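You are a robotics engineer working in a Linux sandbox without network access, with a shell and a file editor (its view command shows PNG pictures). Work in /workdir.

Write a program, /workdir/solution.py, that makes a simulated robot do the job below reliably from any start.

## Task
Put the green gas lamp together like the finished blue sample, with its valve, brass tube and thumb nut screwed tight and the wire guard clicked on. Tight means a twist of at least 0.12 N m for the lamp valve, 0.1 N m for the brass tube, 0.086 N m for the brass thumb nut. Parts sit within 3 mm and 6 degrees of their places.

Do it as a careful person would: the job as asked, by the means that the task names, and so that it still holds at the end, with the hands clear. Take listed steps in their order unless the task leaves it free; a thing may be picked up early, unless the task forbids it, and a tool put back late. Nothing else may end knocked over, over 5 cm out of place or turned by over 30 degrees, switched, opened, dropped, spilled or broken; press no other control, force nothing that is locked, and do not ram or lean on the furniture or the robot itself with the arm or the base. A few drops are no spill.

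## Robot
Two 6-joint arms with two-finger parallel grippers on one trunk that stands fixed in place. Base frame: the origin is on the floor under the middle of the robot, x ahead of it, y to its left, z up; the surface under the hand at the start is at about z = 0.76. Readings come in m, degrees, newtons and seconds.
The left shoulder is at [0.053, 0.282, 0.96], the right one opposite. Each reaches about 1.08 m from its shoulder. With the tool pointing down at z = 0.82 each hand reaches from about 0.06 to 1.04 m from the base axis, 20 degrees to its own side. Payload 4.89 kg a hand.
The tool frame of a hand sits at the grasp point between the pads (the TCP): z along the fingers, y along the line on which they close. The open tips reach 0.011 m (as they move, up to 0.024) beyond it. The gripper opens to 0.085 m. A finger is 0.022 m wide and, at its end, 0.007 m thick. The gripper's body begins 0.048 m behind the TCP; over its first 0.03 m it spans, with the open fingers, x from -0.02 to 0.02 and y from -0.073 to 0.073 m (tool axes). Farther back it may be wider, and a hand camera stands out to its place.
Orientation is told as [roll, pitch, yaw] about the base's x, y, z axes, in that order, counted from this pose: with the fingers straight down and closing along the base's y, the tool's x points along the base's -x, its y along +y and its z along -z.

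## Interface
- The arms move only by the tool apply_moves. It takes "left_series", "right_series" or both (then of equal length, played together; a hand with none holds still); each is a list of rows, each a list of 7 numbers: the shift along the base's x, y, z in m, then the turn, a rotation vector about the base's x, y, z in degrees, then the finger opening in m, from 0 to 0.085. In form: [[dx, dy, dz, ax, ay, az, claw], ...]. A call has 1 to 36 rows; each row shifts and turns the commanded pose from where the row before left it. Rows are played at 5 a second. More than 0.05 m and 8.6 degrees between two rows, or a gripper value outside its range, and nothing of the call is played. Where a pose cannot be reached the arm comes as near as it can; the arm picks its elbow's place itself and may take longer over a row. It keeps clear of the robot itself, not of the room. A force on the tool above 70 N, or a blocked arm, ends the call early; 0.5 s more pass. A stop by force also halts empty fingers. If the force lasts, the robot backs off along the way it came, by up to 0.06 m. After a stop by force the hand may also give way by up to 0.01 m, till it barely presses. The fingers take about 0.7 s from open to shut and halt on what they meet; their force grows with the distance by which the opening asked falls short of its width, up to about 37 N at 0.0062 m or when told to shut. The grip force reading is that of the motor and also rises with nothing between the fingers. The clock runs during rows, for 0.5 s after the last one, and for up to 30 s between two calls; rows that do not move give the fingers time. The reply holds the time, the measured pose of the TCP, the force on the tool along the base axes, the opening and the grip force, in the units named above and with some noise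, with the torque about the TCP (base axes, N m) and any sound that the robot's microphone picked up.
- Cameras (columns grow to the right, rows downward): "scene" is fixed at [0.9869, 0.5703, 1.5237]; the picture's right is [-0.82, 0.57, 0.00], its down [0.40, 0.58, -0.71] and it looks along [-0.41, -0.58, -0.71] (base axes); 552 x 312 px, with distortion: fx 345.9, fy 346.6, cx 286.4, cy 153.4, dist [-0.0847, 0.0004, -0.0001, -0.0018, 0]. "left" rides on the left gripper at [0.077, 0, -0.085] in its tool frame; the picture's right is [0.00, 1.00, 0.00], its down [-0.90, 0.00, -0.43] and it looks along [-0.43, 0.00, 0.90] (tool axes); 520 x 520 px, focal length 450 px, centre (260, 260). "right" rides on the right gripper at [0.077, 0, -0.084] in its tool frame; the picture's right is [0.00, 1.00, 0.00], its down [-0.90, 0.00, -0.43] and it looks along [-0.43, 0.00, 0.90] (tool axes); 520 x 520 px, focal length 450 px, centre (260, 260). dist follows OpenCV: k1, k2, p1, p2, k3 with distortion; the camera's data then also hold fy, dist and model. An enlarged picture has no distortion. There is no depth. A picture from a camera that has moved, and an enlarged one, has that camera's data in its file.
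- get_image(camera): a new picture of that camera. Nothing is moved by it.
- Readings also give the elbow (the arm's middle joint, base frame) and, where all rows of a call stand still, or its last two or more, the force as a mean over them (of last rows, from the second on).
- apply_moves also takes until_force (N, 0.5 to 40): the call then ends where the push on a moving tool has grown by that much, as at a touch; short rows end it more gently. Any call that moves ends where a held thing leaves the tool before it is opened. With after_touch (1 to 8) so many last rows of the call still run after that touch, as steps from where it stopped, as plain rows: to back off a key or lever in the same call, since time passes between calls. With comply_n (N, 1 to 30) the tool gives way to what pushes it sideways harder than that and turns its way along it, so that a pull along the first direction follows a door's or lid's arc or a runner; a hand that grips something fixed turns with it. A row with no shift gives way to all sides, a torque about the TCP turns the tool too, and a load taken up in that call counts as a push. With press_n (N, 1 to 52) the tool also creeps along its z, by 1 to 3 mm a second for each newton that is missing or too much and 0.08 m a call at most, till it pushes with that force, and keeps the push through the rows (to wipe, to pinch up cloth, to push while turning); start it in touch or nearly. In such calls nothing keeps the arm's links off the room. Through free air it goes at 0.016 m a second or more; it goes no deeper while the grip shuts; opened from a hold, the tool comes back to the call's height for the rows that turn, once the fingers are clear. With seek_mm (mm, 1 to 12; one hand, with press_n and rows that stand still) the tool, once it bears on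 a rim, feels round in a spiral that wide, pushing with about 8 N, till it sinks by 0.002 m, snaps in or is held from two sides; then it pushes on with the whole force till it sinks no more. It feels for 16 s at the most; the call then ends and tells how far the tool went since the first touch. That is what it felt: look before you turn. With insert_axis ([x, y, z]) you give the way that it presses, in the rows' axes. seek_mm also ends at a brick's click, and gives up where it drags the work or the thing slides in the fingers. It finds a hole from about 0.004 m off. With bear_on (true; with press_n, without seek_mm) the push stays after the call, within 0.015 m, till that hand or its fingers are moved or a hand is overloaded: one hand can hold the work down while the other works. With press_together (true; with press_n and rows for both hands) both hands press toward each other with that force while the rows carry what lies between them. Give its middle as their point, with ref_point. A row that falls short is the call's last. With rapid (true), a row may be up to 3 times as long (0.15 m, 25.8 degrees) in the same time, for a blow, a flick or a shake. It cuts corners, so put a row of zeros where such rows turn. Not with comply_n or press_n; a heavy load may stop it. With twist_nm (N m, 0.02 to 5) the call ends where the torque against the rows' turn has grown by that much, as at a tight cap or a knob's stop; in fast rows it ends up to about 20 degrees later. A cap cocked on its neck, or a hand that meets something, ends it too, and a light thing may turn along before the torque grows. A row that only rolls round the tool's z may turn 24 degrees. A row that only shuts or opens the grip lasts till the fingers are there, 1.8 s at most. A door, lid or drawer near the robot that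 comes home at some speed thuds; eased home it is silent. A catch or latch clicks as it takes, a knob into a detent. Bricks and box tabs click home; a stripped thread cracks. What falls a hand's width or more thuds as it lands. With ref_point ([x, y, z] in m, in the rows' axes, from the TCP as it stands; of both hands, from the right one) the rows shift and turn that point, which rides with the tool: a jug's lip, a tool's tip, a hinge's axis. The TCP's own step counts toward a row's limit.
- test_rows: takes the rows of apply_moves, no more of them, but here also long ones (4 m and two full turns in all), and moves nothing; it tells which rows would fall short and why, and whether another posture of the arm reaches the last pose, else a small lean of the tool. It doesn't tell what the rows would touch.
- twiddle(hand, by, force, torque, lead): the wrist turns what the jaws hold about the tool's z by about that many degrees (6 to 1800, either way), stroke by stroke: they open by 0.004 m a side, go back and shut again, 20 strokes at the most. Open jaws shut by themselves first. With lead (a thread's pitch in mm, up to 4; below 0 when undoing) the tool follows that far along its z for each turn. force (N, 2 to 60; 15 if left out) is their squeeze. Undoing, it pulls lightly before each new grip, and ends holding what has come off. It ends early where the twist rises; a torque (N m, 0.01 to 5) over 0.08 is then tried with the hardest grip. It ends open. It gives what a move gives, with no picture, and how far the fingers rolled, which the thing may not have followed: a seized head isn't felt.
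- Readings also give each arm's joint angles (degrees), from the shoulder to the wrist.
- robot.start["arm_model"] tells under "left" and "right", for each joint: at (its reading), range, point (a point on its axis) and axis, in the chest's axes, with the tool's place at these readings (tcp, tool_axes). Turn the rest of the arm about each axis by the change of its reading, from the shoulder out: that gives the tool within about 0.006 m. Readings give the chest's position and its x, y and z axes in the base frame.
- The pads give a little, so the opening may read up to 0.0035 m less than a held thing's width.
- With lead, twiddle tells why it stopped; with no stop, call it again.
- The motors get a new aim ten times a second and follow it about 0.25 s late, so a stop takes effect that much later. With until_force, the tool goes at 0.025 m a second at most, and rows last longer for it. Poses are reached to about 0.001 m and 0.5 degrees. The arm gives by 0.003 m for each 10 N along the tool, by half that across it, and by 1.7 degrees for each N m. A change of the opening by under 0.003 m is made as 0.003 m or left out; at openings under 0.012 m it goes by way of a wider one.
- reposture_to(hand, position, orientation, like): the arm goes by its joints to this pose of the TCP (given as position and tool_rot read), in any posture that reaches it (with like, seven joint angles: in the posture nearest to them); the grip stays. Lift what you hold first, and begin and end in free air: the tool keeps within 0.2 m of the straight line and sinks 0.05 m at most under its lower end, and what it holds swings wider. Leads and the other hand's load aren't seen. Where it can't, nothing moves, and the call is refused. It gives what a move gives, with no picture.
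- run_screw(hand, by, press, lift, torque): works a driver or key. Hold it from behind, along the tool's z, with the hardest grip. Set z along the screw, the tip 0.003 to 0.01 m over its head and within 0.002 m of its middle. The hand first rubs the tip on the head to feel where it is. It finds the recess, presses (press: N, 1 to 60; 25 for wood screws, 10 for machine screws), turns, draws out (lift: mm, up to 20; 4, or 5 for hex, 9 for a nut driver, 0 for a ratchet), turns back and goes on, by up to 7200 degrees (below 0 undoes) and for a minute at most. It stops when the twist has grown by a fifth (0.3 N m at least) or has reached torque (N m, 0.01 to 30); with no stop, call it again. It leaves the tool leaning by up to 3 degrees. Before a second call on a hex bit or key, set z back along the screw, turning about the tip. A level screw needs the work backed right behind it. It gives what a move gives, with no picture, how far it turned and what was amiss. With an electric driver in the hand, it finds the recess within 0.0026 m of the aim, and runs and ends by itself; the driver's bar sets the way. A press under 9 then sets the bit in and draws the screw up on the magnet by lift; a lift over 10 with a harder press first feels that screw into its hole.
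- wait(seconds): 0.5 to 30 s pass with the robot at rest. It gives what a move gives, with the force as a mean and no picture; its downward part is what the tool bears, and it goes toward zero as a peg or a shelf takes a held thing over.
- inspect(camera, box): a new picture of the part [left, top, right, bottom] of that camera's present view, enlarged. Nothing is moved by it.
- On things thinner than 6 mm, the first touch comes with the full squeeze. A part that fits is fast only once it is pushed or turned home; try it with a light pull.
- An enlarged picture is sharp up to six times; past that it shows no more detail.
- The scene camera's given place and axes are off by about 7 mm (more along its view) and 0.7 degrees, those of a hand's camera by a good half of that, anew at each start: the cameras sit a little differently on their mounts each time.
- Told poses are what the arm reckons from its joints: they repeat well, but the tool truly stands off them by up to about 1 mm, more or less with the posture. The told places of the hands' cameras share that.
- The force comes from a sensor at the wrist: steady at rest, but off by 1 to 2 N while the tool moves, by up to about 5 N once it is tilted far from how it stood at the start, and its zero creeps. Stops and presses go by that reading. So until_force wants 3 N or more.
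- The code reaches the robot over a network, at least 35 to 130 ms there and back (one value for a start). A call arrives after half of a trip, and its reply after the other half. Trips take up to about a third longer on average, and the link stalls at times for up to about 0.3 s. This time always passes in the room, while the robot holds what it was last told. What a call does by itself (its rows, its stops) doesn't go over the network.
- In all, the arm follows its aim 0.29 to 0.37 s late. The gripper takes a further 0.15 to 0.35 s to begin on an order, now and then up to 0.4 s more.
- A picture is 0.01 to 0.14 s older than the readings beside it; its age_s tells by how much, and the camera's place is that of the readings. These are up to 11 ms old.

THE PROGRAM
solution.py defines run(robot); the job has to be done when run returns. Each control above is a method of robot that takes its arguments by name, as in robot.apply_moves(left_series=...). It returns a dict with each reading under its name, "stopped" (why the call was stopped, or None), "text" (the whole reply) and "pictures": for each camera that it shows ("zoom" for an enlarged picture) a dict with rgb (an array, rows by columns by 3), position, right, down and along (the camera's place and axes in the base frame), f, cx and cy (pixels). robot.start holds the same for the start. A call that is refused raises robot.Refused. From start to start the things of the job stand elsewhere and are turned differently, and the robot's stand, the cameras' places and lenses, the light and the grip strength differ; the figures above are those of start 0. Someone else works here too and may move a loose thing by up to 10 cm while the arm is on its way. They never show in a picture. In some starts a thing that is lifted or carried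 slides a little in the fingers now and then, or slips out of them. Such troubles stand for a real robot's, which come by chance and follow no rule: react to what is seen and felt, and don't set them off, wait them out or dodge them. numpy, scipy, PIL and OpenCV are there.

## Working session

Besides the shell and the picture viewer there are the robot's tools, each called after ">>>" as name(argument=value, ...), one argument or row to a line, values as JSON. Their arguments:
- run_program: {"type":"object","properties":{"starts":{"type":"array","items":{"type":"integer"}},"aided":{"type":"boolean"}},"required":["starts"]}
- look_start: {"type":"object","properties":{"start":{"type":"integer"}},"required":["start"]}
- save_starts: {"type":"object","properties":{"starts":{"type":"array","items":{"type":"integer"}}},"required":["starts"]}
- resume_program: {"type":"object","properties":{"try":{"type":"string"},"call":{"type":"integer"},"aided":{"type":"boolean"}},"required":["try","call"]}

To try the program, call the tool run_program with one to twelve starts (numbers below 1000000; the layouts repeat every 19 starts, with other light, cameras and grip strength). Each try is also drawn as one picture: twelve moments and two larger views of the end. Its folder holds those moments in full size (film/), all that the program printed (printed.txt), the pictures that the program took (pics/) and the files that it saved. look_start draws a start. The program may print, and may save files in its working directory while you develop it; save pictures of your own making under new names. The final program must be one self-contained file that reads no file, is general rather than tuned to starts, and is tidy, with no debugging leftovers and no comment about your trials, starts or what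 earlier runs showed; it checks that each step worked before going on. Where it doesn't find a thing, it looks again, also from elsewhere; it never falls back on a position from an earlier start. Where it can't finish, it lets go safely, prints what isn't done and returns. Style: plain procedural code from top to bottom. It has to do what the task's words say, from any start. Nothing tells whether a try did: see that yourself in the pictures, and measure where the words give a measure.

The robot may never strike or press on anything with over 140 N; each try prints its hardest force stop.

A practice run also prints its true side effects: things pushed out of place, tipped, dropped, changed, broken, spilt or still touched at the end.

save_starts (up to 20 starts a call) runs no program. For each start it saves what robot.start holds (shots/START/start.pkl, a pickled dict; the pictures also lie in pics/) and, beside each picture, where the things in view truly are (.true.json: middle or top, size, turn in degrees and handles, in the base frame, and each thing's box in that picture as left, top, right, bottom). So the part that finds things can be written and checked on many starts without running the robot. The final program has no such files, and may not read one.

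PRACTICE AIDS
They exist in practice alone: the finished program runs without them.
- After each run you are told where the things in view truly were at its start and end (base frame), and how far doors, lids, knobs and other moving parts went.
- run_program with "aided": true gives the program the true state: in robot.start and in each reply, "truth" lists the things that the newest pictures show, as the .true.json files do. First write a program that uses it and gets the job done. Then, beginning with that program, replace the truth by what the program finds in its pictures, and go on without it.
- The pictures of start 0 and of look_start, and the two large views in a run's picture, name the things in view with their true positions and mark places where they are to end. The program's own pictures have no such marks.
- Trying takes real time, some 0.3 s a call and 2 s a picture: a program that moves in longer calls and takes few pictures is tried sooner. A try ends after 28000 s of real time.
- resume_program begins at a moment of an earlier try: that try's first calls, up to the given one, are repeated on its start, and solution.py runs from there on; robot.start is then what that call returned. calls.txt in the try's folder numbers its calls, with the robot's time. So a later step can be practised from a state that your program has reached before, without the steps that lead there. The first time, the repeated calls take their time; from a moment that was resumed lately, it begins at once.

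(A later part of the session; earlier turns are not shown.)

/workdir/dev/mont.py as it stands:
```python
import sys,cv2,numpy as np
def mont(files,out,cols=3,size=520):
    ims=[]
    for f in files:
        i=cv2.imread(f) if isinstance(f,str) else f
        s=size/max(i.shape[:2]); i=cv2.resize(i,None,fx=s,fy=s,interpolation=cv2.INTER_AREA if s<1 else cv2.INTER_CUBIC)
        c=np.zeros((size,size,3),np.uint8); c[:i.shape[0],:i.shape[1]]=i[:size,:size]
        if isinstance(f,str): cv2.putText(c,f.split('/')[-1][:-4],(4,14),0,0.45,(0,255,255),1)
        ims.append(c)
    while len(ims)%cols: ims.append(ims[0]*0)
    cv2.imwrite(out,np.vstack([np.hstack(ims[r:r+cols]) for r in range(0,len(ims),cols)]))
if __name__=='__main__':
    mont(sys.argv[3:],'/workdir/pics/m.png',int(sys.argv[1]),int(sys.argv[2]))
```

```bash
cd /workdir && cat src/80_mount* src/90_run* dev/dbg.py dev/lg.py dev/build.py
```

```text
# ---------------------------------------------------------------- mounting

# What a part is aimed at, how far over its seat it clears the lamp, and how far over it it first touches (mm).
FITS = dict(valve=("nipple", 7, 4.5), holder=("neck", 9, 0), tube=("neck", 6, 4), burner=("tube", 9, 0),
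            mantle=("burner", 10.5, 0), glass=("holder", 70, 0), guard=("holder", 78, 1.6), hood=("boss", 26, 0),
            nut=("stud", 6, 4.8))
# Threads: lead (mm), the most that they take (degrees), the twist asked for, and those to turn to at first and at last.
THREADS = dict(valve=(1.35, 1500, 0.12, 0.14, 0.17), tube=(1.3, 1500, 0.1, 0.13, 0.16), nut=(1.0, 2400, 0.086, 0.11, 0.12))
FIRST_TURN = 90


def seat_of(name):
    return now.things["cartridge"][0] + UP * SEAT[name], now.things["cartridge"][1]


def aim_at(hand, mark, pose):
    """Measures where the lamp's axis is, by a round piece of it that is near pose."""
    by = (measure(hand, mark, pose, 0.008)[0] - pose[0]) * [1, 1, 0]
    now.things.update({name: shifted(now.things[name], by) for name in now.built})


def best_yaw(hand, poses_for, *without):
    """The tool's axes at which all of poses_for(axes) have the most room beside the lamp."""
    around, options = posts(*now.built, *without), []
    for yaw in range(-180, 180, 10):
        poses = poses_for(tool_axes(yaw))
        rolls = [joints_for(hand, pose)[5] for pose in poses]
        room = min(clearance(hand, pose, width(hand) + SPARE, around) for pose in poses)
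        if room > 0.004 and np.ptp(rolls) < 180:
            options.append((min(room, 0.03) - max(strain(hand, pose) for pose in poses) + now.chance.uniform(0, 0.003 * now.setbacks), yaw))
    if not options:
        raise Setback(f"the {hand} hand has no room over the lamp")
    return tool_axes(max(options)[1])


def screwed(pose, degrees):
    """The pose turned clockwise, seen from above."""
    return pose[0], turn(UP, -degrees) @ pose[1]


def press(hand, force, poses=None):
    stopped = play(hand, poses or [now.aim[hand]] * 8, press_n=force)
    now.aim[hand] = np.append(now.aim[hand][0][:2], tool(hand)[0][2]), now.aim[hand][1]
    if stopped:
        raise Setback(f"the {hand} hand was stopped: {stopped}")


def leave_on_lamp(hand, name):
    """Lets go of a part and makes sure by a picture that it sits on the lamp."""
    let_go(hand, 0.05)
    if not shows_at(hand, name, now.things[name]):
        raise Setback(f"the {name} doesn't show in its place on the lamp")


def put_on(name):
    """Sets the part on the lamp; a screw part is given its first turn."""
    hand = fetch(name)
    mark, clear, touch = FITS[name][0], FITS[name][1] * MM, FITS[name][2] * MM
    now.offered, now.sounds = name, []

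    def tool_at(axes, height, aside=0.0):
        return seat_of(name)[0] + UP * height - axes @ (now.load[hand][1][0] + EX * aside), axes

    def poses_for(axes):
        turned = turn(UP, -FIRST_TURN * (name in THREADS)) @ axes
        return [tool_at(axes, clear + 0.015, 0.055), tool_at(axes, clear + 0.015), tool_at(axes, 0), tool_at(turned, 0)]

    def height_over_seat():
        return tool(hand)[0][2] - tool_at(axes, 0)[0][2]

    axes = best_yaw(hand, poses_for)
    look = poses_for(axes)[0]
    while -1 < clearance(hand, look, width(hand), posts(), now.load[hand]) < 0.002 and look[0][2] < 1.15:
        look = shifted(look, UP * 0.004)
    travel(hand, look)
    aim_at(hand, mark, seat_of(mark))
    if not check_hold(hand) or tilt_of(now.load[hand][1]) < 177:
        raise Setback(f"the {name} sits askew in the fingers")
    beside, over = poses_for(axes)[:2]
    glide(hand, line(now.aim[hand], beside, 0.02) + line(beside, over, 0.02) + [over] + line(over, tool_at(axes, clear + 0.005), 0.01))
    touched = feel(hand, tool_at(axes, touch - 0.008), 4, 0.0015)
    most = touch + (1.3 if name in THREADS else 3) * MM
    if height_over_seat() > most:
        check_hold(hand)
    if not (touched and holds(hand)) or height_over_seat() > most:
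        raise Setback(f"the {name} stopped {height_over_seat() / MM:.1f} mm over its seat")
    if name in THREADS:
        height = height_over_seat()
        press(hand, 5, [tool_at(turn(UP, -angle) @ axes, height) for angle in np.linspace(0, FIRST_TURN, 13)[1:]])
        press(hand, 1, [now.aim[hand]] * 4)
    x, y, _ = tool(hand)[1] @ now.load[hand][1][1][:, 0]
    now.things[name] = seat_of(name)[0] + UP * touch, turn(UP, np.degrees(np.arctan2(y, x)))
    leave_on_lamp(hand, name)
    now.built.append(name)


def go_over_lamp(name, tips):
    """Brings a hand to look at a part on the lamp. Gives the hand, and the tool's place over the
    part's foot and its axes when the finger tips are that far over the foot."""
    size = TOP_GRIPS[name][0] * MM
    hand, over = min(SIDE, key=lambda hand: now.parked[hand]), UP * (tips + tip_length(size))

    def poses_for(axes):
        at = now.things[name][0] + over, axes
        return [shifted(backed(at, 0.05), -axes[:, 0] * 0.055), backed(at, 0.05), at, screwed(at, 50)]

    axes = best_yaw(hand, poses_for, name)
    travel(hand, poses_for(axes)[0], size + SPARE)
    return hand, over, axes


def is_on_lamp(name):
    """Looks whether a part that was brought to the lamp has stayed in its place there."""
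    elsewhere = now.things.get(name)
    now.things[name] = shifted(seat_of(name), UP * FITS[name][2] * MM)
    try:
        hand, _, _ = go_over_lamp(name, TOP_GRIPS[name][1] * MM)
        found = measure(hand, ROUND.get(name, name), now.things[name], 0.008)
        if shows_at(hand, name, found):
            return True
    except Setback:
        pass
    del now.things[name]
    if elsewhere is not None:
        now.things[name] = elsewhere
    return False


def take_on_lamp(name, tips):
    """Grips a part on the lamp, with the tool on the lamp's axis; gives the hand."""
    hand, over, axes = go_over_lamp(name, tips)
    aim_at(hand, ROUND.get(name, name), now.things[name])
    come_to(hand, name, (now.things[name][0] + over, axes), 0.05)
    grip(hand, name, TOP_GRIPS[name][0] * MM)
    return hand


def tighten(name):
    """Runs a screw part down, then turns it on by hand while the wrist measures the twist."""
    lead, most, asked, first, last = THREADS[name]
    hand = take_on_lamp(name, 0.0275 if name == "valve" else TOP_GRIPS[name][1] * MM)
    over, rolled = tool(hand)[0][2] - now.things[name][0][2], 0
    while rolled < most:
        reading = call("twiddle", hand=hand, by=min(1800, max(most - rolled, 90)), force=15, torque=first, lead=lead)
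        now.aim[hand], now.claw[hand] = tool(hand), width(hand)
        rolled += max(abs(reading.get("fingers rolled", 0)), 100)
        now.things[name] = shifted(now.things[name], UP * (max(tool(hand)[0][2] - over, seat_of(name)[0][2]) - now.things[name][0][2]))
        if reading["stopped"]:
            break
    pose = now.things[name][0] + UP * over, tool(hand)[1]
    if any(abs(joints_for(hand, screwed(pose, angle))[5]) > LIMITS[5, 1] for angle in range(10, 71, 10)):
        move(hand, screwed(pose, -90))
    rest, twist = call("wait", seconds=1)[hand + "_torque"][2], 0
    grip(hand, name, TOP_GRIPS[name][0] * MM)
    for _ in range(16):
        press(hand, 5, [screwed(now.aim[hand], 3)] * 3)
        twist = max(twist, now.reading[hand + "_torque"][2] - rest)
        if twist > last - 0.005:
            break
    press(hand, 1, [now.aim[hand]] * 4)
    now.things[name] = seat_of(name)[0], now.things[name][1]
    leave_on_lamp(hand, name)
    if twist < asked + 0.015:
        raise Setback(f"the {name} only came to a twist of {twist:.2f} N m")


def has_clicked():
    return any("snap" in sound or "click" in sound for sound in now.sounds)


def click_on():
    """Presses the guard down harder and harder till it clicks; if no click is heard, a light pull tells."""
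    hand = take_on_lamp("guard", TOP_GRIPS["guard"][1] * MM)
    for force in (12, 22, 32, 42, 52):
        if not has_clicked():
            press(hand, force)
    press(hand, 1)
    fast = has_clicked() or feel(hand, shifted(now.aim[hand], UP * 0.006), 3, 0.0004)
    press(hand, 1, [now.aim[hand]] * 4)
    if not fast:
        raise Setback("the guard didn't click")
    now.things["guard"] = seat_of("guard")[0], now.things["guard"][1]
    leave_on_lamp(hand, "guard")


def mount(name):
    if gap(now.things["cartridge"][0], now.spot) > 0.015 and len(now.built) == 1:
        bring_cartridge()
    if name not in now.built and name == now.offered and is_on_lamp(name):
        now.built.append(name)
    if name not in now.built:
        put_on(name)
    if name in THREADS:
        tighten(name)
    if name == "guard":
        click_on()


# ---------------------------------------------------------------- the job

TRIES = 6


def retreat(hand):
    """Draws the hand back from whatever it is at; it lets go first unless it carries something."""
    now.aim[hand] = tool(hand)
    if now.load[hand] and not holds(hand):
        now.load[hand] = None
    if not now.load[hand] and holds(hand):
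        set_claw(hand, width(hand) + SPARE)
    if now.load[hand] and now.load[hand][0] == "cartridge":
        feel(hand, shifted(now.aim[hand], -UP * 0.02), 4, 0.0012)
        now.things["cartridge"] = compose(tool(hand), now.load[hand][1])
        let_go(hand)
    way = UP if now.load[hand] else -now.aim[hand][1][:, 2]
    pose, around = now.aim[hand], posts()
    for _ in range(14):
        higher = shifted(pose, way * 0.01)
        if clearance(hand, pose, width(hand), around, now.load[hand]) > 0.01 and pose[0][2] > TABLE + 0.06:
            break
        pose = higher if joints_for(hand, higher)[2] > 5 else pose
    move(hand, pose, 0.006)


def empty_hands():
    """Brings the hands into the clear, and what they carry down onto the table."""
    for hand in SIDE:
        if now.parked[hand]:
            continue
        retreat(hand)
        if now.load[hand]:
            name, held = now.load[hand]
            plan = best_move(name, now.taken, [(0.02, hand, (width(hand), held))])
            set_down(hand, plan[2] if plan else now.taken)


def persist(step, *arguments):
    """Does a step; after a setback it empties the hands, looks over the table anew and tries again."""
    for now.setbacks in range(TRIES):
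        try:
            if now.setbacks:
                empty_hands()
            if now.setbacks and step is not survey:
                survey()
            return step(*arguments)
        except Setback as setback:
            print(f"Setback: {setback}.")
    raise Setback("too many setbacks")


def begin(robot):
    now.robot, now.reading, now.chance, now.setbacks = robot, robot.start, np.random.default_rng(0), 0
    now.things, now.clutter, now.built, now.table, now.spot = {}, [], ["cartridge"], (0.3, 1.2, -0.8, 0.8), None
    now.offered, now.sounds = None, []
    now.rise, now.load = dict.fromkeys(SIDE, 0.0), dict.fromkeys(SIDE)
    now.parked, now.calibrated = dict.fromkeys(SIDE, False), dict.fromkeys(SIDE, False)
    now.aim, now.claw, now.mount = {hand: tool(hand) for hand in SIDE}, dict.fromkeys(SIDE, 0.085), {}
    for hand in SIDE:
        picture = robot.start["pictures"][hand]
        axes = Rotation.from_matrix(np.stack([picture["right"], picture["down"], picture["along"]], 1)).as_matrix()
        now.mount[hand] = compose(invert(tool(hand)), (np.array(picture["position"]), axes))


def run(robot):
    begin(robot)
    to_do = list(ORDER)
    try:
        persist(survey)
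        for hand in sorted(SIDE, key=lambda hand: now.parked[hand]):
            persist(calibrate, hand)
        persist(survey)
        persist(bring_cartridge)
        for name in ORDER:
            persist(make_room, name)
        for name in ORDER:
            persist(mount, name)
            to_do.remove(name)
    except Setback as setback:
        print(f"Giving up: {setback}.")
    try:
        empty_hands()
        for hand in SIDE:
            if not now.parked[hand]:
                park(hand)
    except Setback as setback:
        print(f"The hands aren't put away: {setback}.")
    print("Not done: " + ", ".join(to_do) + "." if to_do else "The lamp is put together.")


# ---- DEBUG
import pickle, base64, time as _time, traceback
np.set_printoptions(precision=4,suppress=True,linewidth=200)
DBG=SimpleNamespace(calls=0,shot=0,step=0,truth={},f=None,skip=0,stop=None,state=None,t0=_time.time())
NAMES={'green gas cartridge':'cartridge','glass holder':'holder','clay burner':'burner','gas mantle':'mantle','lamp glass':'glass','green lamp hood':'hood','lamp valve':'valve','brass tube':'tube','wire guard':'guard','brass thumb nut':'nut','finished blue gas lamp':'sample'}
def log(*a):
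    if DBG.f is None: DBG.f=open('log.txt','w')
    print('[%3d %6.1f]'%(DBG.calls,now.reading['t']),*a,file=DBG.f,flush=True)
class Proxy:
    def __init__(s,r): s.r=r; s.start=r.start; s.Refused=r.Refused
    def __getattr__(s,k):
        def f(**a):
            DBG.calls+=1; r=getattr(s.r,k)(**a)
            for t in r.get('truth') or []: DBG.truth[NAMES.get(t['name'],t['name'])]=t
            if k in('apply_moves','twiddle'):
                ex=[l for l in r['text'].split('\n') if l and not l.startswith(('left','right','chest','t:'))]
                h=a.get('hand') or ('left' if 'left_series' in a else 'right')
                if ex or 'press_n' in a: log('    ',k,h[0],{q:v for q,v in a.items() if 'series' not in q and q!='hand'},r[h+'_position'],'yaw',r[h+'_tool_rot'][2],'F',r[h+'_ft_force'],'T',r[h+'_torque'],'w',r[h+'_grip_width'],' / '.join(ex).replace('the force on the tool changed by as much as was asked','TOUCH')[:(60 if 'as was asked' in r['text'] and 'heard' not in r['text'] else 400)])
            if k=='wait': log('     wait',r['left_torque'][2],r['right_torque'][2])
            return r
        return f
def overlay(view,name,pose):
    DBG.shot+=1
    img=view['rgb'][:,:,::-1].copy()
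    for p in edges_in(view,name,pose)[1]: cv2.circle(img,tuple(np.round(p*4).astype(int)),4,(0,255,255),-1,cv2.LINE_AA,2)
    for k in ('fingers','screened'):
        cs,_=cv2.findContours(view[k].astype(np.uint8),cv2.RETR_LIST,cv2.CHAIN_APPROX_SIMPLE); cv2.drawContours(img,cs,-1,(255,0,255),1)
    cv2.imwrite('o%03d_%s.jpg'%(DBG.shot,name),img)
_refine=refine
def refine(views,name,pose,*a,**k):
    p,m=_refine(views,name,pose,*a,**k)
    if getattr(DBG,'quiet',None) is not None: DBG.quiet.append((views[0],name,p,m))
    elif 'hues' not in views[0]:
        ref=(a[3] if len(a)>3 else k.get('prior')) or pose; overlay(views[0],name,p)
        t=DBG.truth.get(name); held=any(l and l[0]==name for l in now.load.values())
        log('   o%03d fit %s%s'%(DBG.shot,name,' HELD'*held),p[0],'d',((middle_of(name,p)-middle_of(name,ref))*1000).round(2),turn_between(ref[1],p[1]).round(1),'m %.2f'%m,('true %s tilt %s'%(t['centre'],t['tilt'])) if t else '')
    return p,m
def _trace(fn,fmt,after=None):
    g=globals()[fn]
    def w(*a,**k):
        if fmt: log(' ',fn,fmt(*a,**k))
        r=g(*a,**k)
        if after: log(' ',fn,'->',after(r,*a,**k))
        return r
    w.__name__=fn; globals()[fn]=w
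_pp=lambda p:'%s tilt %.0f head %.0f'%(p[0].round(3),tilt_of(p),np.degrees(np.arctan2(p[1][1,2 if is_lying(p) else 0],p[1][0,2 if is_lying(p) else 0])))
_trace('pick',lambda h,n,g:'%s %s %s lean %.0f'%(h,n,_pp(now.things[n]),180-tilt_of(tool_for(now.things[n],g[1]))),lambda r,h,n,g:'w %.1f'%(width(h)*1000))
_trace('set_down',lambda h,p:_pp(p))
_ch=check_hold
def check_hold(h):
    a=now.load[h][1]; DBG.quiet=[]; 
    try: r=_ch(h)
    finally: q,DBG.quiet=DBG.quiet,None
    b=now.load[h][1]; v,n,p,m=next((e for e in q if np.allclose(compose(tool(h),b)[0],e[2][0])),max(q,key=lambda e:e[3])); overlay(v,n,p); t=DBG.truth.get(n)
    log('  o%03d check_hold'%DBG.shot,n,r,'m',np.round([e[3] for e in q],2),'moved',((b[0]-a[0])*1000).round(1),'rot',turn_between(a[1],b[1]).round(1),'held',(b[0]*1000).round(1),'fit',p[0],('true %s tilt %s'%(t['centre'],t['tilt'])) if t else ''); return r
_trace('choose_spot',None,lambda r:'%s from %s blocking %s'%(r,now.things['cartridge'][0],in_the_way(r)))
_trace('touch_table',None,lambda r,h:'%s rise %.2f'%(h,now.rise[h]*1000))
_trace('calibrate',None,lambda r,h:'%s %s %s'%(h,(now.mount[h][0]*1000).round(2),Rotation.from_matrix(now.mount[h][1]).as_rotvec(degrees=True).round(2)))
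_yaws=lambda *a:' '.join('%s %s'%(n,DBG.truth[n]['yaw']) for n in now.built if n in DBG.truth)
_trace('is_on_lamp',None,lambda r,n:r); _trace('tighten',lambda n:n+' '+_yaws(),_yaws); _trace('put_on',lambda n:n); _trace('empty_hands',lambda:'')
_feel=feel
def feel(hand,pose,force,step=0.002):
    r=_feel(hand,pose,force,step); log('    feel',r,'left',((tool(hand)[0]-pose[0])*1000).round(2)); return r
_locate=locate
def locate(views,wanted):
    th=_locate(views,wanted); DBG.ns=getattr(DBG,'ns',0)+1
    for i,v in enumerate(views): cv2.imwrite('s%d_%d.jpg'%(DBG.ns,i),v['rgb'][:,:,::-1])
    pickle.dump(([{k:v[k] for k in ('at','axes','f','centre','rgb','tool','opening')}|dict(fingers=v['fingers']>0) for v in views],wanted,list(now.built),dict(DBG.truth)),open('survey%d.pkl'%DBG.ns,'wb'))
    log('  table',np.array(now.table),' | '.join('%s %s%s'%(n,(middle_of(n,p)[:2]*1000).round().astype(int),' L'*int(is_lying(p))+(' err %.0f'%(gap(middle_of(n,p),DBG.truth[n]['centre'])*1000) if n in DBG.truth and n in ORDER else '')) for n,p in th.items()))
    return th
_lsq=least_squares
def least_squares(f,x,**k):
    r=_lsq(f,x,**k); DBG.res=r.fun[6:].reshape(-1,3)/[1,1,.04]; DBG.x=r.x; return r
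_trace('calibrate',None,lambda r,h:'shift %s rot %s res %s depth %s'%((DBG.x[:3]*1000).round(1),np.degrees(DBG.x[3:6]).round(2),np.abs(DBG.res[:,:2]).mean(0).round(2),DBG.res[:,2].round(1)))
_persist=persist
def persist(step,*a):
    DBG.step+=1
    if DBG.step<DBG.skip: return
    if DBG.step==DBG.skip:
        now.__dict__.update(pickle.loads(base64.b64decode(DBG.state)))
    pickle.dump(({k:v for k,v in now.__dict__.items() if k not in('robot','reading')},DBG.calls),open('state%02d.pkl'%DBG.step,'wb'))
    if DBG.stop and DBG.step>=DBG.stop: raise Setback('debug stop')
    log('STEP',DBG.step,step.__name__,a,'real %.0f'%(_time.time()-DBG.t0)); return _persist(step,*a)
_print=print
def print(*a,**k):
    _print(*a,**k)
    if 'file' not in k: log('PRINT',*a)
_run=run
def run(robot):
    try: _run(Proxy(robot))
    finally: log('END real %.0f'%(_time.time()-DBG.t0))
"""lg.py RUNDIR [from-call [to-call]] : compact log"""
import sys,re
d=sys.argv[1]; a=int(sys.argv[2]) if len(sys.argv)>2 else 0; b=int(sys.argv[3]) if len(sys.argv)>3 else 1e9
tw=[]
for l in open(d+'/log.txt'):
    m=re.match(r'\[ *(\d+) +([\d.]+)\] +(.*)',l.rstrip())
    if not m or not a<=int(m[1])<=b: continue
    t=re.sub(r'; the commanded.*','',m[3]); t=re.sub(r'\s+',' ',t).replace('[ ','[').replace(' ]',']').replace('apply_moves','mv').replace("'",'')
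    if 'press_n: 5}' in t and 'heard' not in t: tw.append(re.search(r'T \[.*, (.*?)\]',t)[1]); continue
    if tw: print('      twists',' '.join(tw)); tw=[]
    if 'TOUCH' in t: t=re.sub(r' T \[.*?\]| stopped in.*','',t)
    print(m[1],t[:330 if 'twiddle' in t else 210])
"""build.py plain | dbg [stop=K] | resume RUNDIR K [stop=K]"""
import sys,glob,pickle,base64,py_compile,os
os.chdir('/workdir'); s=''.join(open(f).read() for f in sorted(glob.glob('src/*.py'))); a=sys.argv[1:]
if a[0]!='plain':
    s+=open('dev/dbg.py').read()
    if a[0]=='resume':
        st,calls=pickle.load(open('%s/state%02d.pkl'%(a[1],int(a[2])),'rb'))
        s+='DBG.skip=%s; DBG.calls=%d; DBG.state=%r\n'%(a[2],calls,base64.b64encode(pickle.dumps(st)).decode()); print('resume at call',calls)
    for x in a:
        if x.startswith('stop='): s+='DBG.%s\n'%x
        if x.startswith('extra='): s+=open(x[6:]).read()
open('solution.py','w').write(s); py_compile.compile('solution.py',doraise=True); print(len(s.split('\n')),'lines')
import symtable,builtins
_t=symtable.symtable(s,'s','exec'); _g={x.get_name() for x in _t.get_symbols() if x.is_assigned() or x.is_imported() or x.is_namespace()}; _used=set()
def walk(t):
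    for x in t.get_symbols():
        if x.is_global() and x.is_referenced():
            _used.add(x.get_name())
            if x.get_name() not in _g and not hasattr(builtins,x.get_name()): print('UNDEFINED',x.get_name(),'in',t.get_name())
    for c in t.get_children(): walk(c)
walk(_t)
if a[0]=='plain': print('unused',_g-_used-{'run'})
```

```bash
cd /workdir && python3 dev/lg.py runs/027_start24 | sed -n '/STEP 4/,$p' | cut -c1-260 | head -150
```

```text
75 STEP 4 survey () real 253
84 table [0.595 1.155 -0.655 0.395] sample [846 -291] | cartridge [740 -20] | hood [751 149] err 1 | valve [628 18] L err 6 | holder [648 115] err 1 | mantle [628 -93] err 1 | nut [718 -241] err 1 | tube [758 -166
84 STEP 5 bring_cartridge () real 329
84 choose_spot -> [0.7399 -0.0196 0.76] from [0.7399 -0.0196 0.76] blocking [valve]
84 pick left valve [0.61 0.026 0.776] tilt 90 head -25 lean 20
88 o021 fit valve [0.6092 0.0263 0.7757] d [0.03 0.27 -0.03] [-2.7 0.7 -1.4] m 0.79 true [0.631, 0.023, 0.774] tilt 90
88 o022 fit valve [0.6395 0.0117 0.7761] d [0.29 -0.5 0.17] [4. -1.5 0.2] m 0.38 true [0.631, 0.023, 0.774] tilt 90
90 feel False left [-0.33 -0.37 -0.81]
91 o023 fit valve [0.6095 0.0261 0.7758] d [0.28 -0.19 -0.12] [1. -0.1 0.] m 0.81 true [0.631, 0.023, 0.774] tilt 90
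93 pick -> w 44.9
93 set_down [0.645 -0.185 0.76] tilt 0 head 90
96 o024 check_hold valve True m [0.77 0.78 0.76 0.78] moved [-0.8 -0.1 0.4] rot [0.5 0.1 -0.] held [15. -6.9 17.1] fit [0.6459 -0.1849 0.7961] true [0.646, -0.178, 0.817] tilt 0
98 mv l {until_force: 4} [0.6335, -0.1798, 0.7816] yaw 7.9 F [-1.0, -1.2, 1.1] w 0.0449
98 feel True left [0.34 0.08 12.79]
101 o025 fit valve [0.6438 -0.1854 0.7603] d [2.49 0.04 0.28] [0. 0. 0.6] m 0.63 true [0.645, -0.179, 0.781] tilt 0
101 STEP 6 make_room (valve,) real 393
101 STEP 7 make_room (holder,) real 393
101 STEP 8 make_room (tube,) real 393
101 STEP 9 make_room (burner,) real 393
101 STEP 10 make_room (mantle,) real 393
101 STEP 11 make_room (glass,) real 393
101 STEP 12 make_room (guard,) real 393
101 STEP 13 make_room (hood,) real 393
101 STEP 14 make_room (nut,) real 393
101 STEP 15 mount (valve,) real 393
101 put_on valve
101 pick right valve [0.644 -0.185 0.76] tilt 0 head 91 lean 0
105 o026 fit valve [0.6454 -0.1855 0.7603] d [-0.11 -0.09 0.26] [0. -0. -1.2] m 0.71 true [0.645, -0.179, 0.781] tilt 0
107 feel False left [0.05 0.47 -0.9]
108 o027 fit neck [0.6454 -0.1856 0.7603] d [-0.15 -0.26 0.27] [0.1 -0.1 0.] m 0.78
110 mv r {} [0.6453, -0.185, 0.8222] yaw 74.4 F [0.2, 0.7, -1.4] T [-0.11, 0.01, -0.02] w 0.007 stopped in row 7 (right hand): the held thing left the tool
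110 PRINT Setback: the valve has slipped out of the fingers.
110 empty_hands
121 table [0.59 1.155 -0.655 0.395] sample [846 -291] | cartridge [740 -19] | hood [751 149] err 1 | valve [645 -189] err 7 | holder [648 115] err 1 | mantle [627 -98] err 6 | nut [718 -241] err 1 | tube [757 -166]
121 put_on valve
121 pick left valve [0.645 -0.189 0.76] tilt 0 head 96 lean 0
124 o028 fit valve [0.645 -0.189 0.76] d [-0.03 -0.06 0.07] [-0. -0. -2.4] m 0.46 true [0.645, -0.182, 0.781] tilt 0
124 PRINT Setback: the valve doesnt show where it was.
124 empty_hands
134 table [0.59 1.155 -0.745 0.395] sample [846 -292] | cartridge [740 -21] | hood [750 149] err 0 | valve [646 -190] err 8 | holder [649 115] err 2 | mantle [628 -93] err 1 | nut [718 -241] err 1 | tube [757 -167]
134 put_on valve
134 pick left valve [0.646 -0.19 0.76] tilt 0 head 93 lean 0
138 o029 fit valve [0.6447 -0.1888 0.7601] d [0.23 -0.13 0.15] [-0. -0. -1.3] m 0.45 true [0.645, -0.182, 0.781] tilt 0
138 PRINT Setback: the valve doesnt show where it was.
138 empty_hands
148 table [0.59 1.155 -0.71 0.395] sample [846 -291] | cartridge [741 -20] | hood [750 149] err 1 | valve [645 -189] err 7 | holder [648 115] err 2 | mantle [628 -93] err 1 | nut [718 -241] err 1 | tube [757 -166] 
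148 put_on valve
148 pick left valve [0.645 -0.189 0.76] tilt 0 head 101 lean 0
152 o030 fit valve [0.6449 -0.1888 0.7601] d [0.06 -0.08 0.17] [-0. -0. -0.2] m 0.43 true [0.645, -0.182, 0.781] tilt 0
152 PRINT Setback: the valve doesnt show where it was.
152 empty_hands
162 table [0.59 1.155 -0.695 0.395] sample [846 -290] | cartridge [740 -19] | hood [750 149] err 0 | valve [645 -189] err 7 | holder [648 115] err 1 | mantle [628 -93] err 1 | tube [757 -166] L err 2 | nut [718 -24
162 put_on valve
162 pick right valve [0.645 -0.189 0.76] tilt 0 head 95 lean 0
165 o031 fit valve [0.6448 -0.1886 0.7598] d [0.3 -0.06 -0.16] [-0. -0. -0.5] m 0.52 true [0.645, -0.182, 0.781] tilt 0
167 feel False left [-0.15 -0.07 -0.4]
168 o032 fit neck [0.6446 -0.1888 0.7603] d [-0.38 0.05 0.34] [-0.3 -0.1 0.] m 0.79
170 pick -> w 32.0
173 o033 fit nipple [0.7405 -0.0204 0.7601] d [-0.11 -0.03 0.08] [-0. 0. 0.] m 0.84
174 o034 check_hold valve True m [0.52 0.53 0.52 0.45] moved [-0. -0. -0.3] rot [0. -0.5 0.4] held [-0.1 -0. 33.] fit [0.7399 0.0359 0.8781] true [0.737, 0.03, 0.899] tilt 0
176 mv r {until_force: 4} [0.7396, -0.0202, 0.893] yaw 90.0 F [-0.5, 1.3, 0.0] w 0.032
176 feel True left [-0.85 0.29 7.74]
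      twists 0.02
178 mv r {press_n: 1} [0.7396, -0.0203, 0.8928] yaw 0.3 F [-3.2, 1.7, 0.8] T [-0.05, 0.06, 0.01] w 0.032
181 o035 fit neck [0.7407 -0.0211 0.8603] d [0.1 -0.62 -0.23] [-0.1 -0.3 -0.] m 0.82
181 tighten valve cartridge -91.0 valve -111.0
183 o036 fit neck [0.7412 -0.0209 0.8599] d [0.12 0.14 -0.57] [0. -0. 0.] m 0.70
185 feel False left [0.12 -0.44 0.3]
187 twiddle r {by: 1500, force: 15, torque: 0.14, lead: 1.35} [0.7405, -0.0211, 0.9086] yaw -25.1 F [0.6, 0.3, 0.2] T [-0.02, 0.07, -0.01] w 0.0476 fingers rolled: 977.0 / strokes: 8 / stopped: the twist at the wrist rose to the torque asked for
188 wait -0.01 -0.02
      twists 0.17
191 mv r {press_n: 1} [0.7407, -0.0207, 0.9087] yaw -27.5 F [0.4, 0.5, 0.4] T [-0.02, 0.02, 0.19] w 0.0316
194 o037 fit neck [0.7402 -0.0201 0.8567] d [-1.07 0.82 0.74] [-0.1 -0.2 -0.] m 0.79
194 tighten -> cartridge -96.0 valve -18.0
194 STEP 16 mount (holder,) real 847
194 put_on holder
194 pick left holder [0.648 0.115 0.76] tilt 0 head -0 lean 0
198 o038 fit holder [0.6477 0.1145 0.7602] d [-0.24 0.01 0.12] [0. -0. 0.] m 0.76 true [0.647, 0.115, 0.767] tilt 0
200 feel False left [0.13 -0.12 0.48]
201 o039 fit holder [0.6478 0.1144 0.7604] d [0.14 -0.18 0.35] [0.1 0. -0.] m 0.82 true [0.647, 0.115, 0.767] tilt 0
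203 pick -> w 55.8
205 o040 fit neck [0.7404 -0.0197 0.8563] d [-0.25 -0.06 0.33] [-0. -0. 0.] m 0.62
206 o041 check_hold holder True m [0.78 0.78 0.78 0.44] moved [-0.3 -0.1 -0.2] rot [-0. -0.1 0.] held [-0.1 -0.1 25.2] fit [0.7933 -0.0397 0.9145] true [0.793, -0.039, 0.921] tilt 0
208 mv l {until_force: 4} [0.741, -0.0197, 0.9167] yaw -19.8 F [-1.0, 0.4, 0.5] w 0.0558
208 feel True left [0.62 -0.08 8.69]
211 o042 fit holder [0.7408 -0.0197 0.8907] d [0.41 -0. 0.66] [0.1 -0.1 -0.] m 0.83 true [0.741, -0.019, 0.898] tilt 0
211 STEP 17 mount (tube,) real 891
211 put_on tube
211 pick right tube [0.745 -0.177 0.769] tilt 90 head 43 lean 20
215 o043 fit tube [0.745 -0.1772 0.7687] d [0.05 -0.26 0.14] [-0.1 0.1 1.3] m 0.37 true [0.757, -0.164, 0.768] tilt 90
215 o044 fit tube [0.7631 -0.1599 0.7684] d [-0.06 0.15 -0.08] [-0.1 0.1 2.3] m 0.32 true [0.757, -0.164, 0.768] tilt 90
215 PRINT Setback: the tube doesnt show where it was.
215 empty_hands
216 PRINT Setback: no clear way for the right hand.
216 empty_hands
217 PRINT Setback: no clear way for the right hand.
217 empty_hands
218 PRINT Setback: no clear way for the right hand.
218 empty_hands
219 PRINT Setback: no clear way for the right hand.
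219 empty_hands
220 PRINT Setback: no clear way for the right hand.
220 PRINT Giving up: too many setbacks.
220 empty_hands
222 PRINT Not done: tube, burner, mantle, glass, guard, hood, nut.
222 END real 913
```

```bash
cd /workdir && for s in 21 24 26 29 30 32 34 35; do echo == $s; python3 dev/lg.py runs/027_start$s | grep -E "twists|tighten|heard|PRINT|END" | cut -c1-230; done
```

```text
== 21
138 mv r {} [0.7525, -0.1741, 0.9405] yaw 15.9 F [0.3, -0.3, 0.4] T [0.06, 0.03, 0.0] w 0.0 heard: thud / stopped in row 7 (right hand): the held thing left the tool
138 PRINT Setback: the valve has slipped out of the fingers.
      twists 0.03
185 tighten valve cartridge -106.0 valve 83.0
      twists 0.2
198 tighten -> cartridge -108.0 valve 177.0
      twists 0.01
249 tighten tube cartridge -108.0 valve 177.0 holder 49.0 tube -125.0
      twists 0.22
262 tighten -> cartridge -108.0 valve 169.0 holder 41.0 tube -44.0
365 mv l {press_n: 32} [0.7589, 0.0007, 1.0025] yaw 59.7 F [0.1, 0.8, 32.0] T [-0.01, 0.19, 0.0] w 0.0181 heard: snap
      twists 0.0
405 tighten nut cartridge -108.0 valve 169.0 holder 41.0 tube -44.0 burner -89.0 mantle 38.0 glass 139.0 guard -120.0 hood 6.0 nut 170.0
      twists 0.15
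419 tighten -> cartridge -108.0 valve 178.0 holder 49.0 tube -35.0 burner -80.0 mantle 47.0 glass 148.0 guard -111.0 hood 15.0 nut 126.0
421 PRINT The lamp is put together.
421 END real 1511
== 24
110 PRINT Setback: the valve has slipped out of the fingers.
124 PRINT Setback: the valve doesnt show where it was.
138 PRINT Setback: the valve doesnt show where it was.
152 PRINT Setback: the valve doesnt show where it was.
      twists 0.02
181 tighten valve cartridge -91.0 valve -111.0
      twists 0.17
194 tighten -> cartridge -96.0 valve -18.0
215 PRINT Setback: the tube doesnt show where it was.
216 PRINT Setback: no clear way for the right hand.
217 PRINT Setback: no clear way for the right hand.
218 PRINT Setback: no clear way for the right hand.
219 PRINT Setback: no clear way for the right hand.
220 PRINT Setback: no clear way for the right hand.
220 PRINT Giving up: too many setbacks.
222 PRINT Not done: tube, burner, mantle, glass, guard, hood, nut.
222 END real 913
== 26
100 PRINT Setback: the valve doesnt show where it was.
      twists 0.03
142 tighten valve cartridge -109.0 valve 51.0
      twists 0.17
155 tighten -> cartridge -112.0 valve 146.0
      twists 0.02
221 tighten tube cartridge -112.0 valve 146.0 holder -89.0 tube 135.0
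      twists 0.19
234 tighten -> cartridge -112.0 valve 141.0 holder -93.0 tube -139.0
322 mv l {press_n: 22} [0.7491, 0.0093, 1.0026] yaw 50.1 F [-1.2, 1.6, 22.9] T [-0.05, 0.21, -0.03] w 0.0177 heard: snap
      twists 0.0
362 tighten nut cartridge -112.0 valve 141.0 holder -93.0 tube -139.0 burner 110.0 mantle -164.0 glass 105.0 guard -120.0 hood 172.0 nut -53.0
      twists 0.16
376 tighten -> cartridge -112.0 valve 147.0 holder -88.0 tube -133.0 burner 115.0 mantle -159.0 glass 109.0 guard -115.0 hood 178.0 nut -102.0
378 PRINT The lamp is put together.
378 END real 1487
== 29
13 PRINT Setback: the fingers met something on their way to the table.
      twists -0.01
144 tighten valve cartridge 86.0 valve -125.0
      twists 0.16
157 tighten -> cartridge 83.0 valve -28.0
      twists 0.0
208 tighten tube cartridge 83.0 valve -27.0 holder 31.0 tube 96.0
      twists 0.16
221 tighten -> cartridge 83.0 valve -37.0 holder 21.0 tube 175.0
311 mv l {press_n: 32} [0.7596, 0.0013, 1.0024] yaw 59.9 F [-2.4, 1.4, 30.0] T [0.11, 0.25, 0.01] w 0.018 heard: snap
      twists -0.01
352 tighten nut cartridge 83.0 valve -37.0 holder 21.0 tube 175.0 burner -107.0 mantle 70.0 glass -10.0 guard 105.0 hood 84.0 nut 33.0
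      twists 0.14
366 tighten -> cartridge 83.0 valve -33.0 holder 25.0 tube 179.0 burner -103.0 mantle 74.0 glass -7.0 guard 109.0 hood 88.0 nut -8.0
368 PRINT The lamp is put together.
368 END real 1457
== 30
      twists 0.03
133 tighten valve cartridge -1.0 valve 65.0
      twists 0.21
146 tighten -> cartridge -3.0 valve 153.0
      twists 0.02
211 tighten tube cartridge -4.0 valve 153.0 holder -34.0 tube -110.0
      twists 0.19
224 tighten -> cartridge -8.0 valve 148.0 holder -39.0 tube -25.0
312 mv l {press_n: 22} [0.7271, 0.0164, 1.0035] yaw 39.9 F [-1.2, 0.1, 21.7] T [0.16, 0.12, -0.01] w 0.0178 heard: snap
      twists 0.0
352 tighten nut cartridge -8.0 valve 148.0 holder -39.0 tube -24.0 burner -46.0 mantle 102.0 glass -137.0 guard -130.0 hood 110.0 nut -101.0
      twists 0.18
366 tighten -> cartridge -8.0 valve 155.0 holder -32.0 tube -17.0 burner -39.0 mantle 109.0 glass -130.0 guard -123.0 hood 117.0 nut -151.0
368 PRINT The lamp is put together.
368 END real 1484
== 32
136 PRINT Setback: the valve has slipped out of the fingers.
168 PRINT Setback: the valve doesnt show where it was.
      twists 0.03
200 tighten valve cartridge -83.0 valve -125.0
208 PRINT Setback: the fingers shut to 8 mm on the valve.
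219 tighten valve cartridge -83.0 valve 75.0
      twists 0.2
232 tighten -> cartridge -85.0 valve -28.0
      twists 0.02
267 tighten tube cartridge -85.0 valve -28.0 holder -65.0 tube -3.0
      twists 0.22
280 tighten -> cartridge -86.0 valve -39.0 holder -75.0 tube 75.0
370 mv l {press_n: 42} [0.7587, -0.0016, 1.0022] yaw 60.0 F [-3.4, 1.7, 42.6] T [0.2, 0.16, 0.0] w 0.0177 heard: snap
      twists 0.01
410 tighten nut cartridge -86.0 valve -39.0 holder -75.0 tube 75.0 burner -106.0 mantle 88.0 glass -1.0 guard 93.0 hood -7.0 nut -139.0
      twists 0.1 0.1 0.13
426 tighten -> cartridge -87.0 valve -24.0 holder -61.0 tube 90.0 burner -92.0 mantle 106.0 glass 13.0 guard 107.0 hood 7.0 nut -176.0
428 PRINT The lamp is put together.
428 END real 1676
== 34
      twists 0.03
183 PRINT Setback: the valve doesnt show in its place on the lamp.
213 PRINT Setback: the valve isnt found.
244 tighten valve cartridge -63.0 valve -12.0
      twists 0.23
257 tighten -> cartridge -63.0 valve 82.0
      twists 0.03
292 tighten tube cartridge -63.0 valve 82.0 holder 147.0 tube -109.0
      twists 0.2
305 tighten -> cartridge -64.0 valve 78.0 holder 144.0 tube -25.0
319 PRINT Setback: the burner stopped 6.4 mm over its seat.
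354 PRINT Setback: the burner stopped 6.7 mm over its seat.
448 mv l {press_n: 22} [0.7524, -0.0207, 1.0039] yaw 59.9 F [-2.1, 1.2, 21.4] T [0.01, 0.03, -0.01] w 0.0176 heard: snap
      twists 0.01
488 tighten nut cartridge -64.0 valve 78.0 holder 143.0 tube -25.0 burner -127.0 mantle 64.0 glass -72.0 guard 90.0 hood 172.0 nut -117.0
      twists 0.21
502 tighten -> cartridge -64.0 valve 83.0 holder 148.0 tube -21.0 burner -123.0 mantle 68.0 glass -69.0 guard 94.0 hood 176.0 nut -171.0
504 PRINT The lamp is put together.
504 END real 2326
== 35
135 PRINT Setback: the fingers met something on their way to the valve.
162 PRINT Setback: the valve doesnt show where it was.
      twists 0.04
192 tighten valve cartridge -97.0 valve 90.0
200 PRINT Setback: the fingers shut to 8 mm on the valve.
211 tighten valve cartridge -97.0 valve -177.0
      twists 0.25
224 tighten -> cartridge -99.0 valve 179.0
      twists 0.03
289 tighten tube cartridge -99.0 valve 179.0 holder 45.0 tube 107.0
      twists 0.19
302 tighten -> cartridge -99.0 valve -174.0 holder 52.0 tube -158.0
390 mv l {press_n: 22} [0.7603, -0.0005, 1.0043] yaw 60.0 F [-4.3, 0.5, 20.4] T [-0.04, 0.01, 0.03] w 0.0182 heard: snap
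      twists 0.03
430 tighten nut cartridge -99.0 valve -174.0 holder 52.0 tube -158.0 burner 100.0 mantle -180.0 glass 140.0 guard -120.0 hood -54.0 nut -172.0
      twists 0.15
444 tighten -> cartridge -99.0 valve -169.0 holder 56.0 tube -153.0 burner 105.0 mantle -175.0 glass 145.0 guard -115.0 hood -49.0 nut 138.0
446 PRINT The lamp is put together.
446 END real 1652
```

```bash
cd /workdir && python3 dev/mont.py 3 440 runs/027_start24/o025* runs/027_start24/o028* runs/027_start24/o031* runs/027_start24/o034* runs/027_start24/o043* runs/027_start24/o044*
```

```text
(no output)
```

View /workdir/pics/m.png

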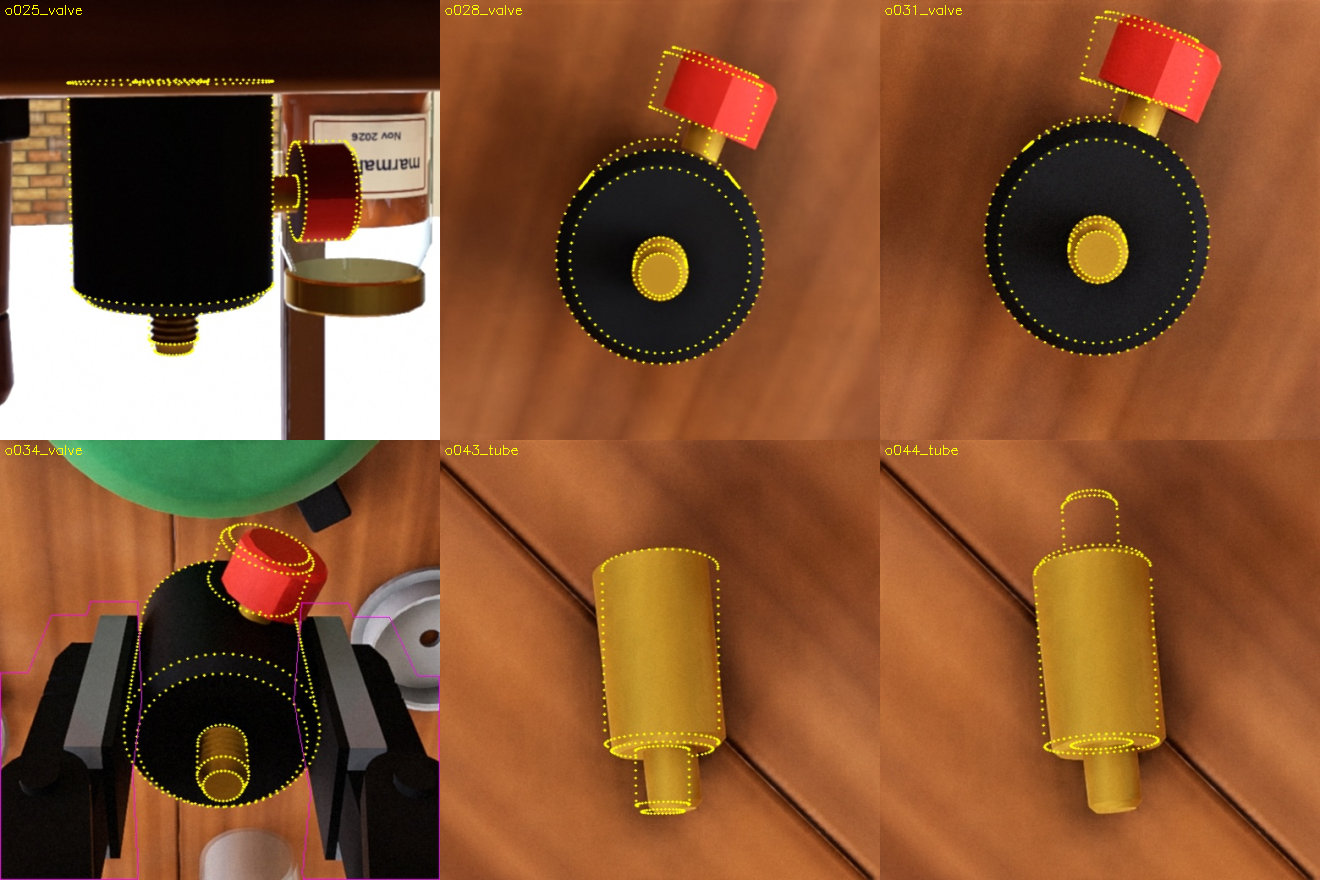

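```bash
cd /workdir && python3 dev/lg.py runs/027_start26 85 112 | cut -c1-230; echo; python3 dev/lg.py runs/027_start32 120 222 | cut -c1-230
```

```text
87 o021 fit valve [0.6313 0.034 0.7761] d [0.14 0.3 0.28] [-3.9 1.5 -1.1] m 0.78 true [0.654, 0.03, 0.774] tilt 90
87 o022 fit valve [0.6601 0.0202 0.7762] d [0.46 -0.55 0.15] [1.6 -0.8 0.1] m 0.43 true [0.654, 0.03, 0.774] tilt 90
89 feel False left [0.17 -0.08 0.41]
90 o023 fit valve [0.6316 0.0339 0.7758] d [0.26 -0.08 0.1] [-0.7 0.1 0.] m 0.89 true [0.654, 0.03, 0.774] tilt 90
92 pick -> w 45.2
92 set_down [0.66 -0.23 0.76] tilt 0 head 90
95 o024 check_hold valve True m [0.77 0.77 0.77 0.68] moved [0. 0.4 -0.3] rot [-0. 0.5 0.2] held [14.7 -6.4 21.5] fit [0.66 -0.2296 0.795] true [0.661, -0.224, 0.816] tilt 0
97 mv r {until_force: 4} [0.6481, -0.2252, 0.7824] yaw 6.5 F [0.9, 0.1, 1.9] w 0.0452
97 feel True left [0.28 -0.48 12.32]
100 o025 fit valve [0.6732 -0.2298 0.7599] d [-2.37 -0.14 -0.06] [0. 0. 6.] m 0.28 true [0.661, -0.225, 0.781] tilt 0
100 PRINT Setback: the valve doesnt show where it was.
100 empty_hands
110 table [0.59 1.155 -0.65 0.395] sample [845 -290] | cartridge [821 -53] | hood [832 123] err 1 | valve [661 -230] err 5 | holder [677 138] err 1 | mantle [627 -354] err 1 | nut [647 -130] err 0 | tube [667 -79] 
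110 choose_spot -> [0.75 0.01 0.76] from [0.8211 -0.0528 0.76] blocking []
110 pick right cartridge [0.821 -0.053 0.76] tilt 0 head 104 lean 0

120 pick -> w 45.2
120 set_down [0.675 -0.38 0.76] tilt 0 head -120
122 o032 check_hold valve True m [0.74 0.74 0.74 0.74] moved [-0.2 0.3 0.1] rot [-0.2 -0.2 -0.] held [-12.9 7.1 24.6] fit [0.6751 -0.3804 0.7946] true [0.672, -0.386, 0.816] tilt 1
124 mv r {until_force: 4} [0.6827, -0.3901, 0.7858] yaw -18.6 F [-1.9, -1.7, 1.1] w 0.0452
124 feel True left [-0.28 -0.12 12.42]
127 o033 fit valve [0.6751 -0.3803 0.7603] d [0.06 -0.26 0.28] [-0. 0. -0.5] m 0.77 true [0.672, -0.386, 0.781] tilt 0
127 pick right valve [0.675 -0.38 0.76] tilt 0 head -120 lean 0
130 o034 fit valve [0.6747 -0.3802 0.7601] d [-0.03 -0.24 0.09] [-0. 0. 0.3] m 0.69 true [0.672, -0.386, 0.781] tilt 0
132 feel False left [-0.13 0.59 0.1]
133 o035 fit neck [0.6748 -0.3801 0.7604] d [-0.11 0.14 0.36] [-0. -0.2 0.] m 0.76
135 pick -> w 31.6
136 mv r {} [0.674, -0.3798, 0.9121] yaw 45.1 F [-0.9, 0.5, -1.0] T [-0.06, -0.11, -0.02] w 0.0157 stopped in row 4 (right hand): the held thing left the tool
136 PRINT Setback: the valve has slipped out of the fingers.
136 empty_hands
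147 table [0.59 1.155 -0.66 0.395] sample [845 -290] | cartridge [759 1] | hood [757 168] err 0 | valve [663 -296] L err 7 | holder [616 111] err 1 | mantle [678 -104] err 1 | nut [645 -158] err 0 | tube [690 -230]
149 o036 fit neck [0.7547 -0.0006 0.8607] d [0.23 -0.09 0.18] [-0. -0. 0.] m 0.24
149 is_on_lamp -> False
149 put_on valve
149 pick right valve [0.644 -0.29 0.776] tilt 90 head -19 lean 20
153 o037 fit valve [0.6442 -0.2897 0.7756] d [0.07 -0.03 -0.24] [3. -1.1 1.2] m 0.86 true [0.667, -0.29, 0.774] tilt 90
153 o038 fit valve [0.6781 -0.3003 0.7757] d [-0.13 -0.08 -0.33] [0.1 0.2 -0.1] m 0.48 true [0.667, -0.29, 0.774] tilt 90
155 feel False left [0.75 0.39 0.3]
156 o039 fit valve [0.6442 -0.2897 0.7757] d [-0.01 0.06 -0.32] [0.5 0.3 0.] m 0.79 true [0.667, -0.29, 0.774] tilt 90
158 pick -> w 44.7
158 set_down [0.66 -0.335 0.76] tilt 0 head 60
160 o040 check_hold valve True m [0.72 0.71 0.72 0.72] moved [-0.1 0.4 0.2] rot [-1.2 0.4 -0.2] held [16. -6.4 18.4] fit [0.6604 -0.3338 0.7949] true [0.663, -0.329, 0.816] tilt 1
162 mv r {until_force: 4} [0.6505, -0.3252, 0.7813] yaw -16.2 F [1.7, 2.7, -1.1] w 0.0447
162 feel True left [-0.04 0.09 12.37]
165 o041 fit valve [0.6605 -0.335 0.7603] d [4.36 -1.29 0.31] [0. -0. 0.3] m 0.81 true [0.663, -0.329, 0.781] tilt 0
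165 pick right valve [0.661 -0.335 0.76] tilt 0 head 60 lean 0
168 o042 fit valve [0.6679 -0.3369 0.76] d [-0.34 0.6 -0.] [-0. -0. -0.] m 0.00 true [0.644, -0.397, 0.781] tilt 0
168 PRINT Setback: the valve doesnt show where it was.
168 empty_hands
178 table [0.59 1.155 -0.71 0.395] sample [845 -290] | cartridge [761 0] | hood [757 167] err 1 | valve [640 -402] err 7 | holder [616 111] err 1 | mantle [679 -104] err 0 | nut [645 -158] err 1 | tube [690 -230] e
180 o043 fit neck [0.7548 -0.0001 0.8607] d [-0.31 0.05 0.17] [-0. -0. 0.] m 0.25
180 is_on_lamp -> False
180 put_on valve
180 pick right valve [0.64 -0.402 0.76] tilt 0 head 56 lean 0
184 o044 fit valve [0.6402 -0.4023 0.7602] d [0.01 -0.05 0.23] [-0. 0. 0.1] m 0.72 true [0.644, -0.397, 0.781] tilt 0
186 feel False left [0.26 -0.3 0.61]
187 o045 fit neck [0.64 -0.4023 0.7605] d [-0.07 0.1 0.5] [-0.1 0.3 0.] m 0.80
189 pick -> w 31.6
192 o046 fit nipple [0.76 -0.0001 0.7599] d [0.07 0.09 -0.11] [0. -0. 0.] m 0.89
193 o047 check_hold valve True m [0.67 0.68 0.67 0.67] moved [-0.2 0.2 -0.] rot [0.1 -0.1 -0.1] held [0. 0.2 33.8] fit [0.7795 0.0522 0.8779] true [0.776, 0.047, 0.9] tilt 1
195 mv r {until_force: 4} [0.7597, -0.0, 0.8933] yaw 69.9 F [-0.5, 0.9, 0.2] w 0.0316
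195 feel True left [-0.5 0.16 7.33]
      twists 0.03
197 mv r {press_n: 1} [0.7601, -0.0004, 0.8931] yaw -19.6 F [-1.9, 1.0, -1.3] T [0.04, 0.08, 0.01] w 0.0316
200 o048 fit neck [0.7596 0.0002 0.8601] d [-0.45 0.39 -0.4] [-0.1 -0.1 0.] m 0.80
200 tighten valve cartridge -83.0 valve -125.0
202 o049 fit neck [0.7597 0.0002 0.8601] d [0.21 -0.03 -0.4] [-0. -0. 0.] m 0.74
204 feel False left [0.43 -0.15 0.7]
206 twiddle r {by: 1500, force: 15, torque: 0.14, lead: 1.35} [0.7603, 0.0004, 0.9161] yaw 50.0 F [-0.2, -0.1, -0.9] T [0.0, -0.06, 0.01] w 0.0075 fingers rolled: 520.0 / strokes: 4 / stopped: the grip shut on nothing
207 wait 0.0 0.01
208 PRINT Setback: the fingers shut to 8 mm on the valve.
208 empty_hands
219 table [0.59 1.155 -0.625 0.395] sample [844 -290] | cartridge [761 -2] | valve [761 -2] err 5 | hood [757 167] err 1 | mantle [679 -104] err 1 | holder [616 111] err 1 | nut [645 -158] err 0 | tube [690 -230] e
219 tighten valve cartridge -83.0 valve 75.0
221 o050 fit neck [0.7596 -0.0007 0.857] d [-0.17 -0.14 1.02] [0. -0. 0.] m 0.61
```

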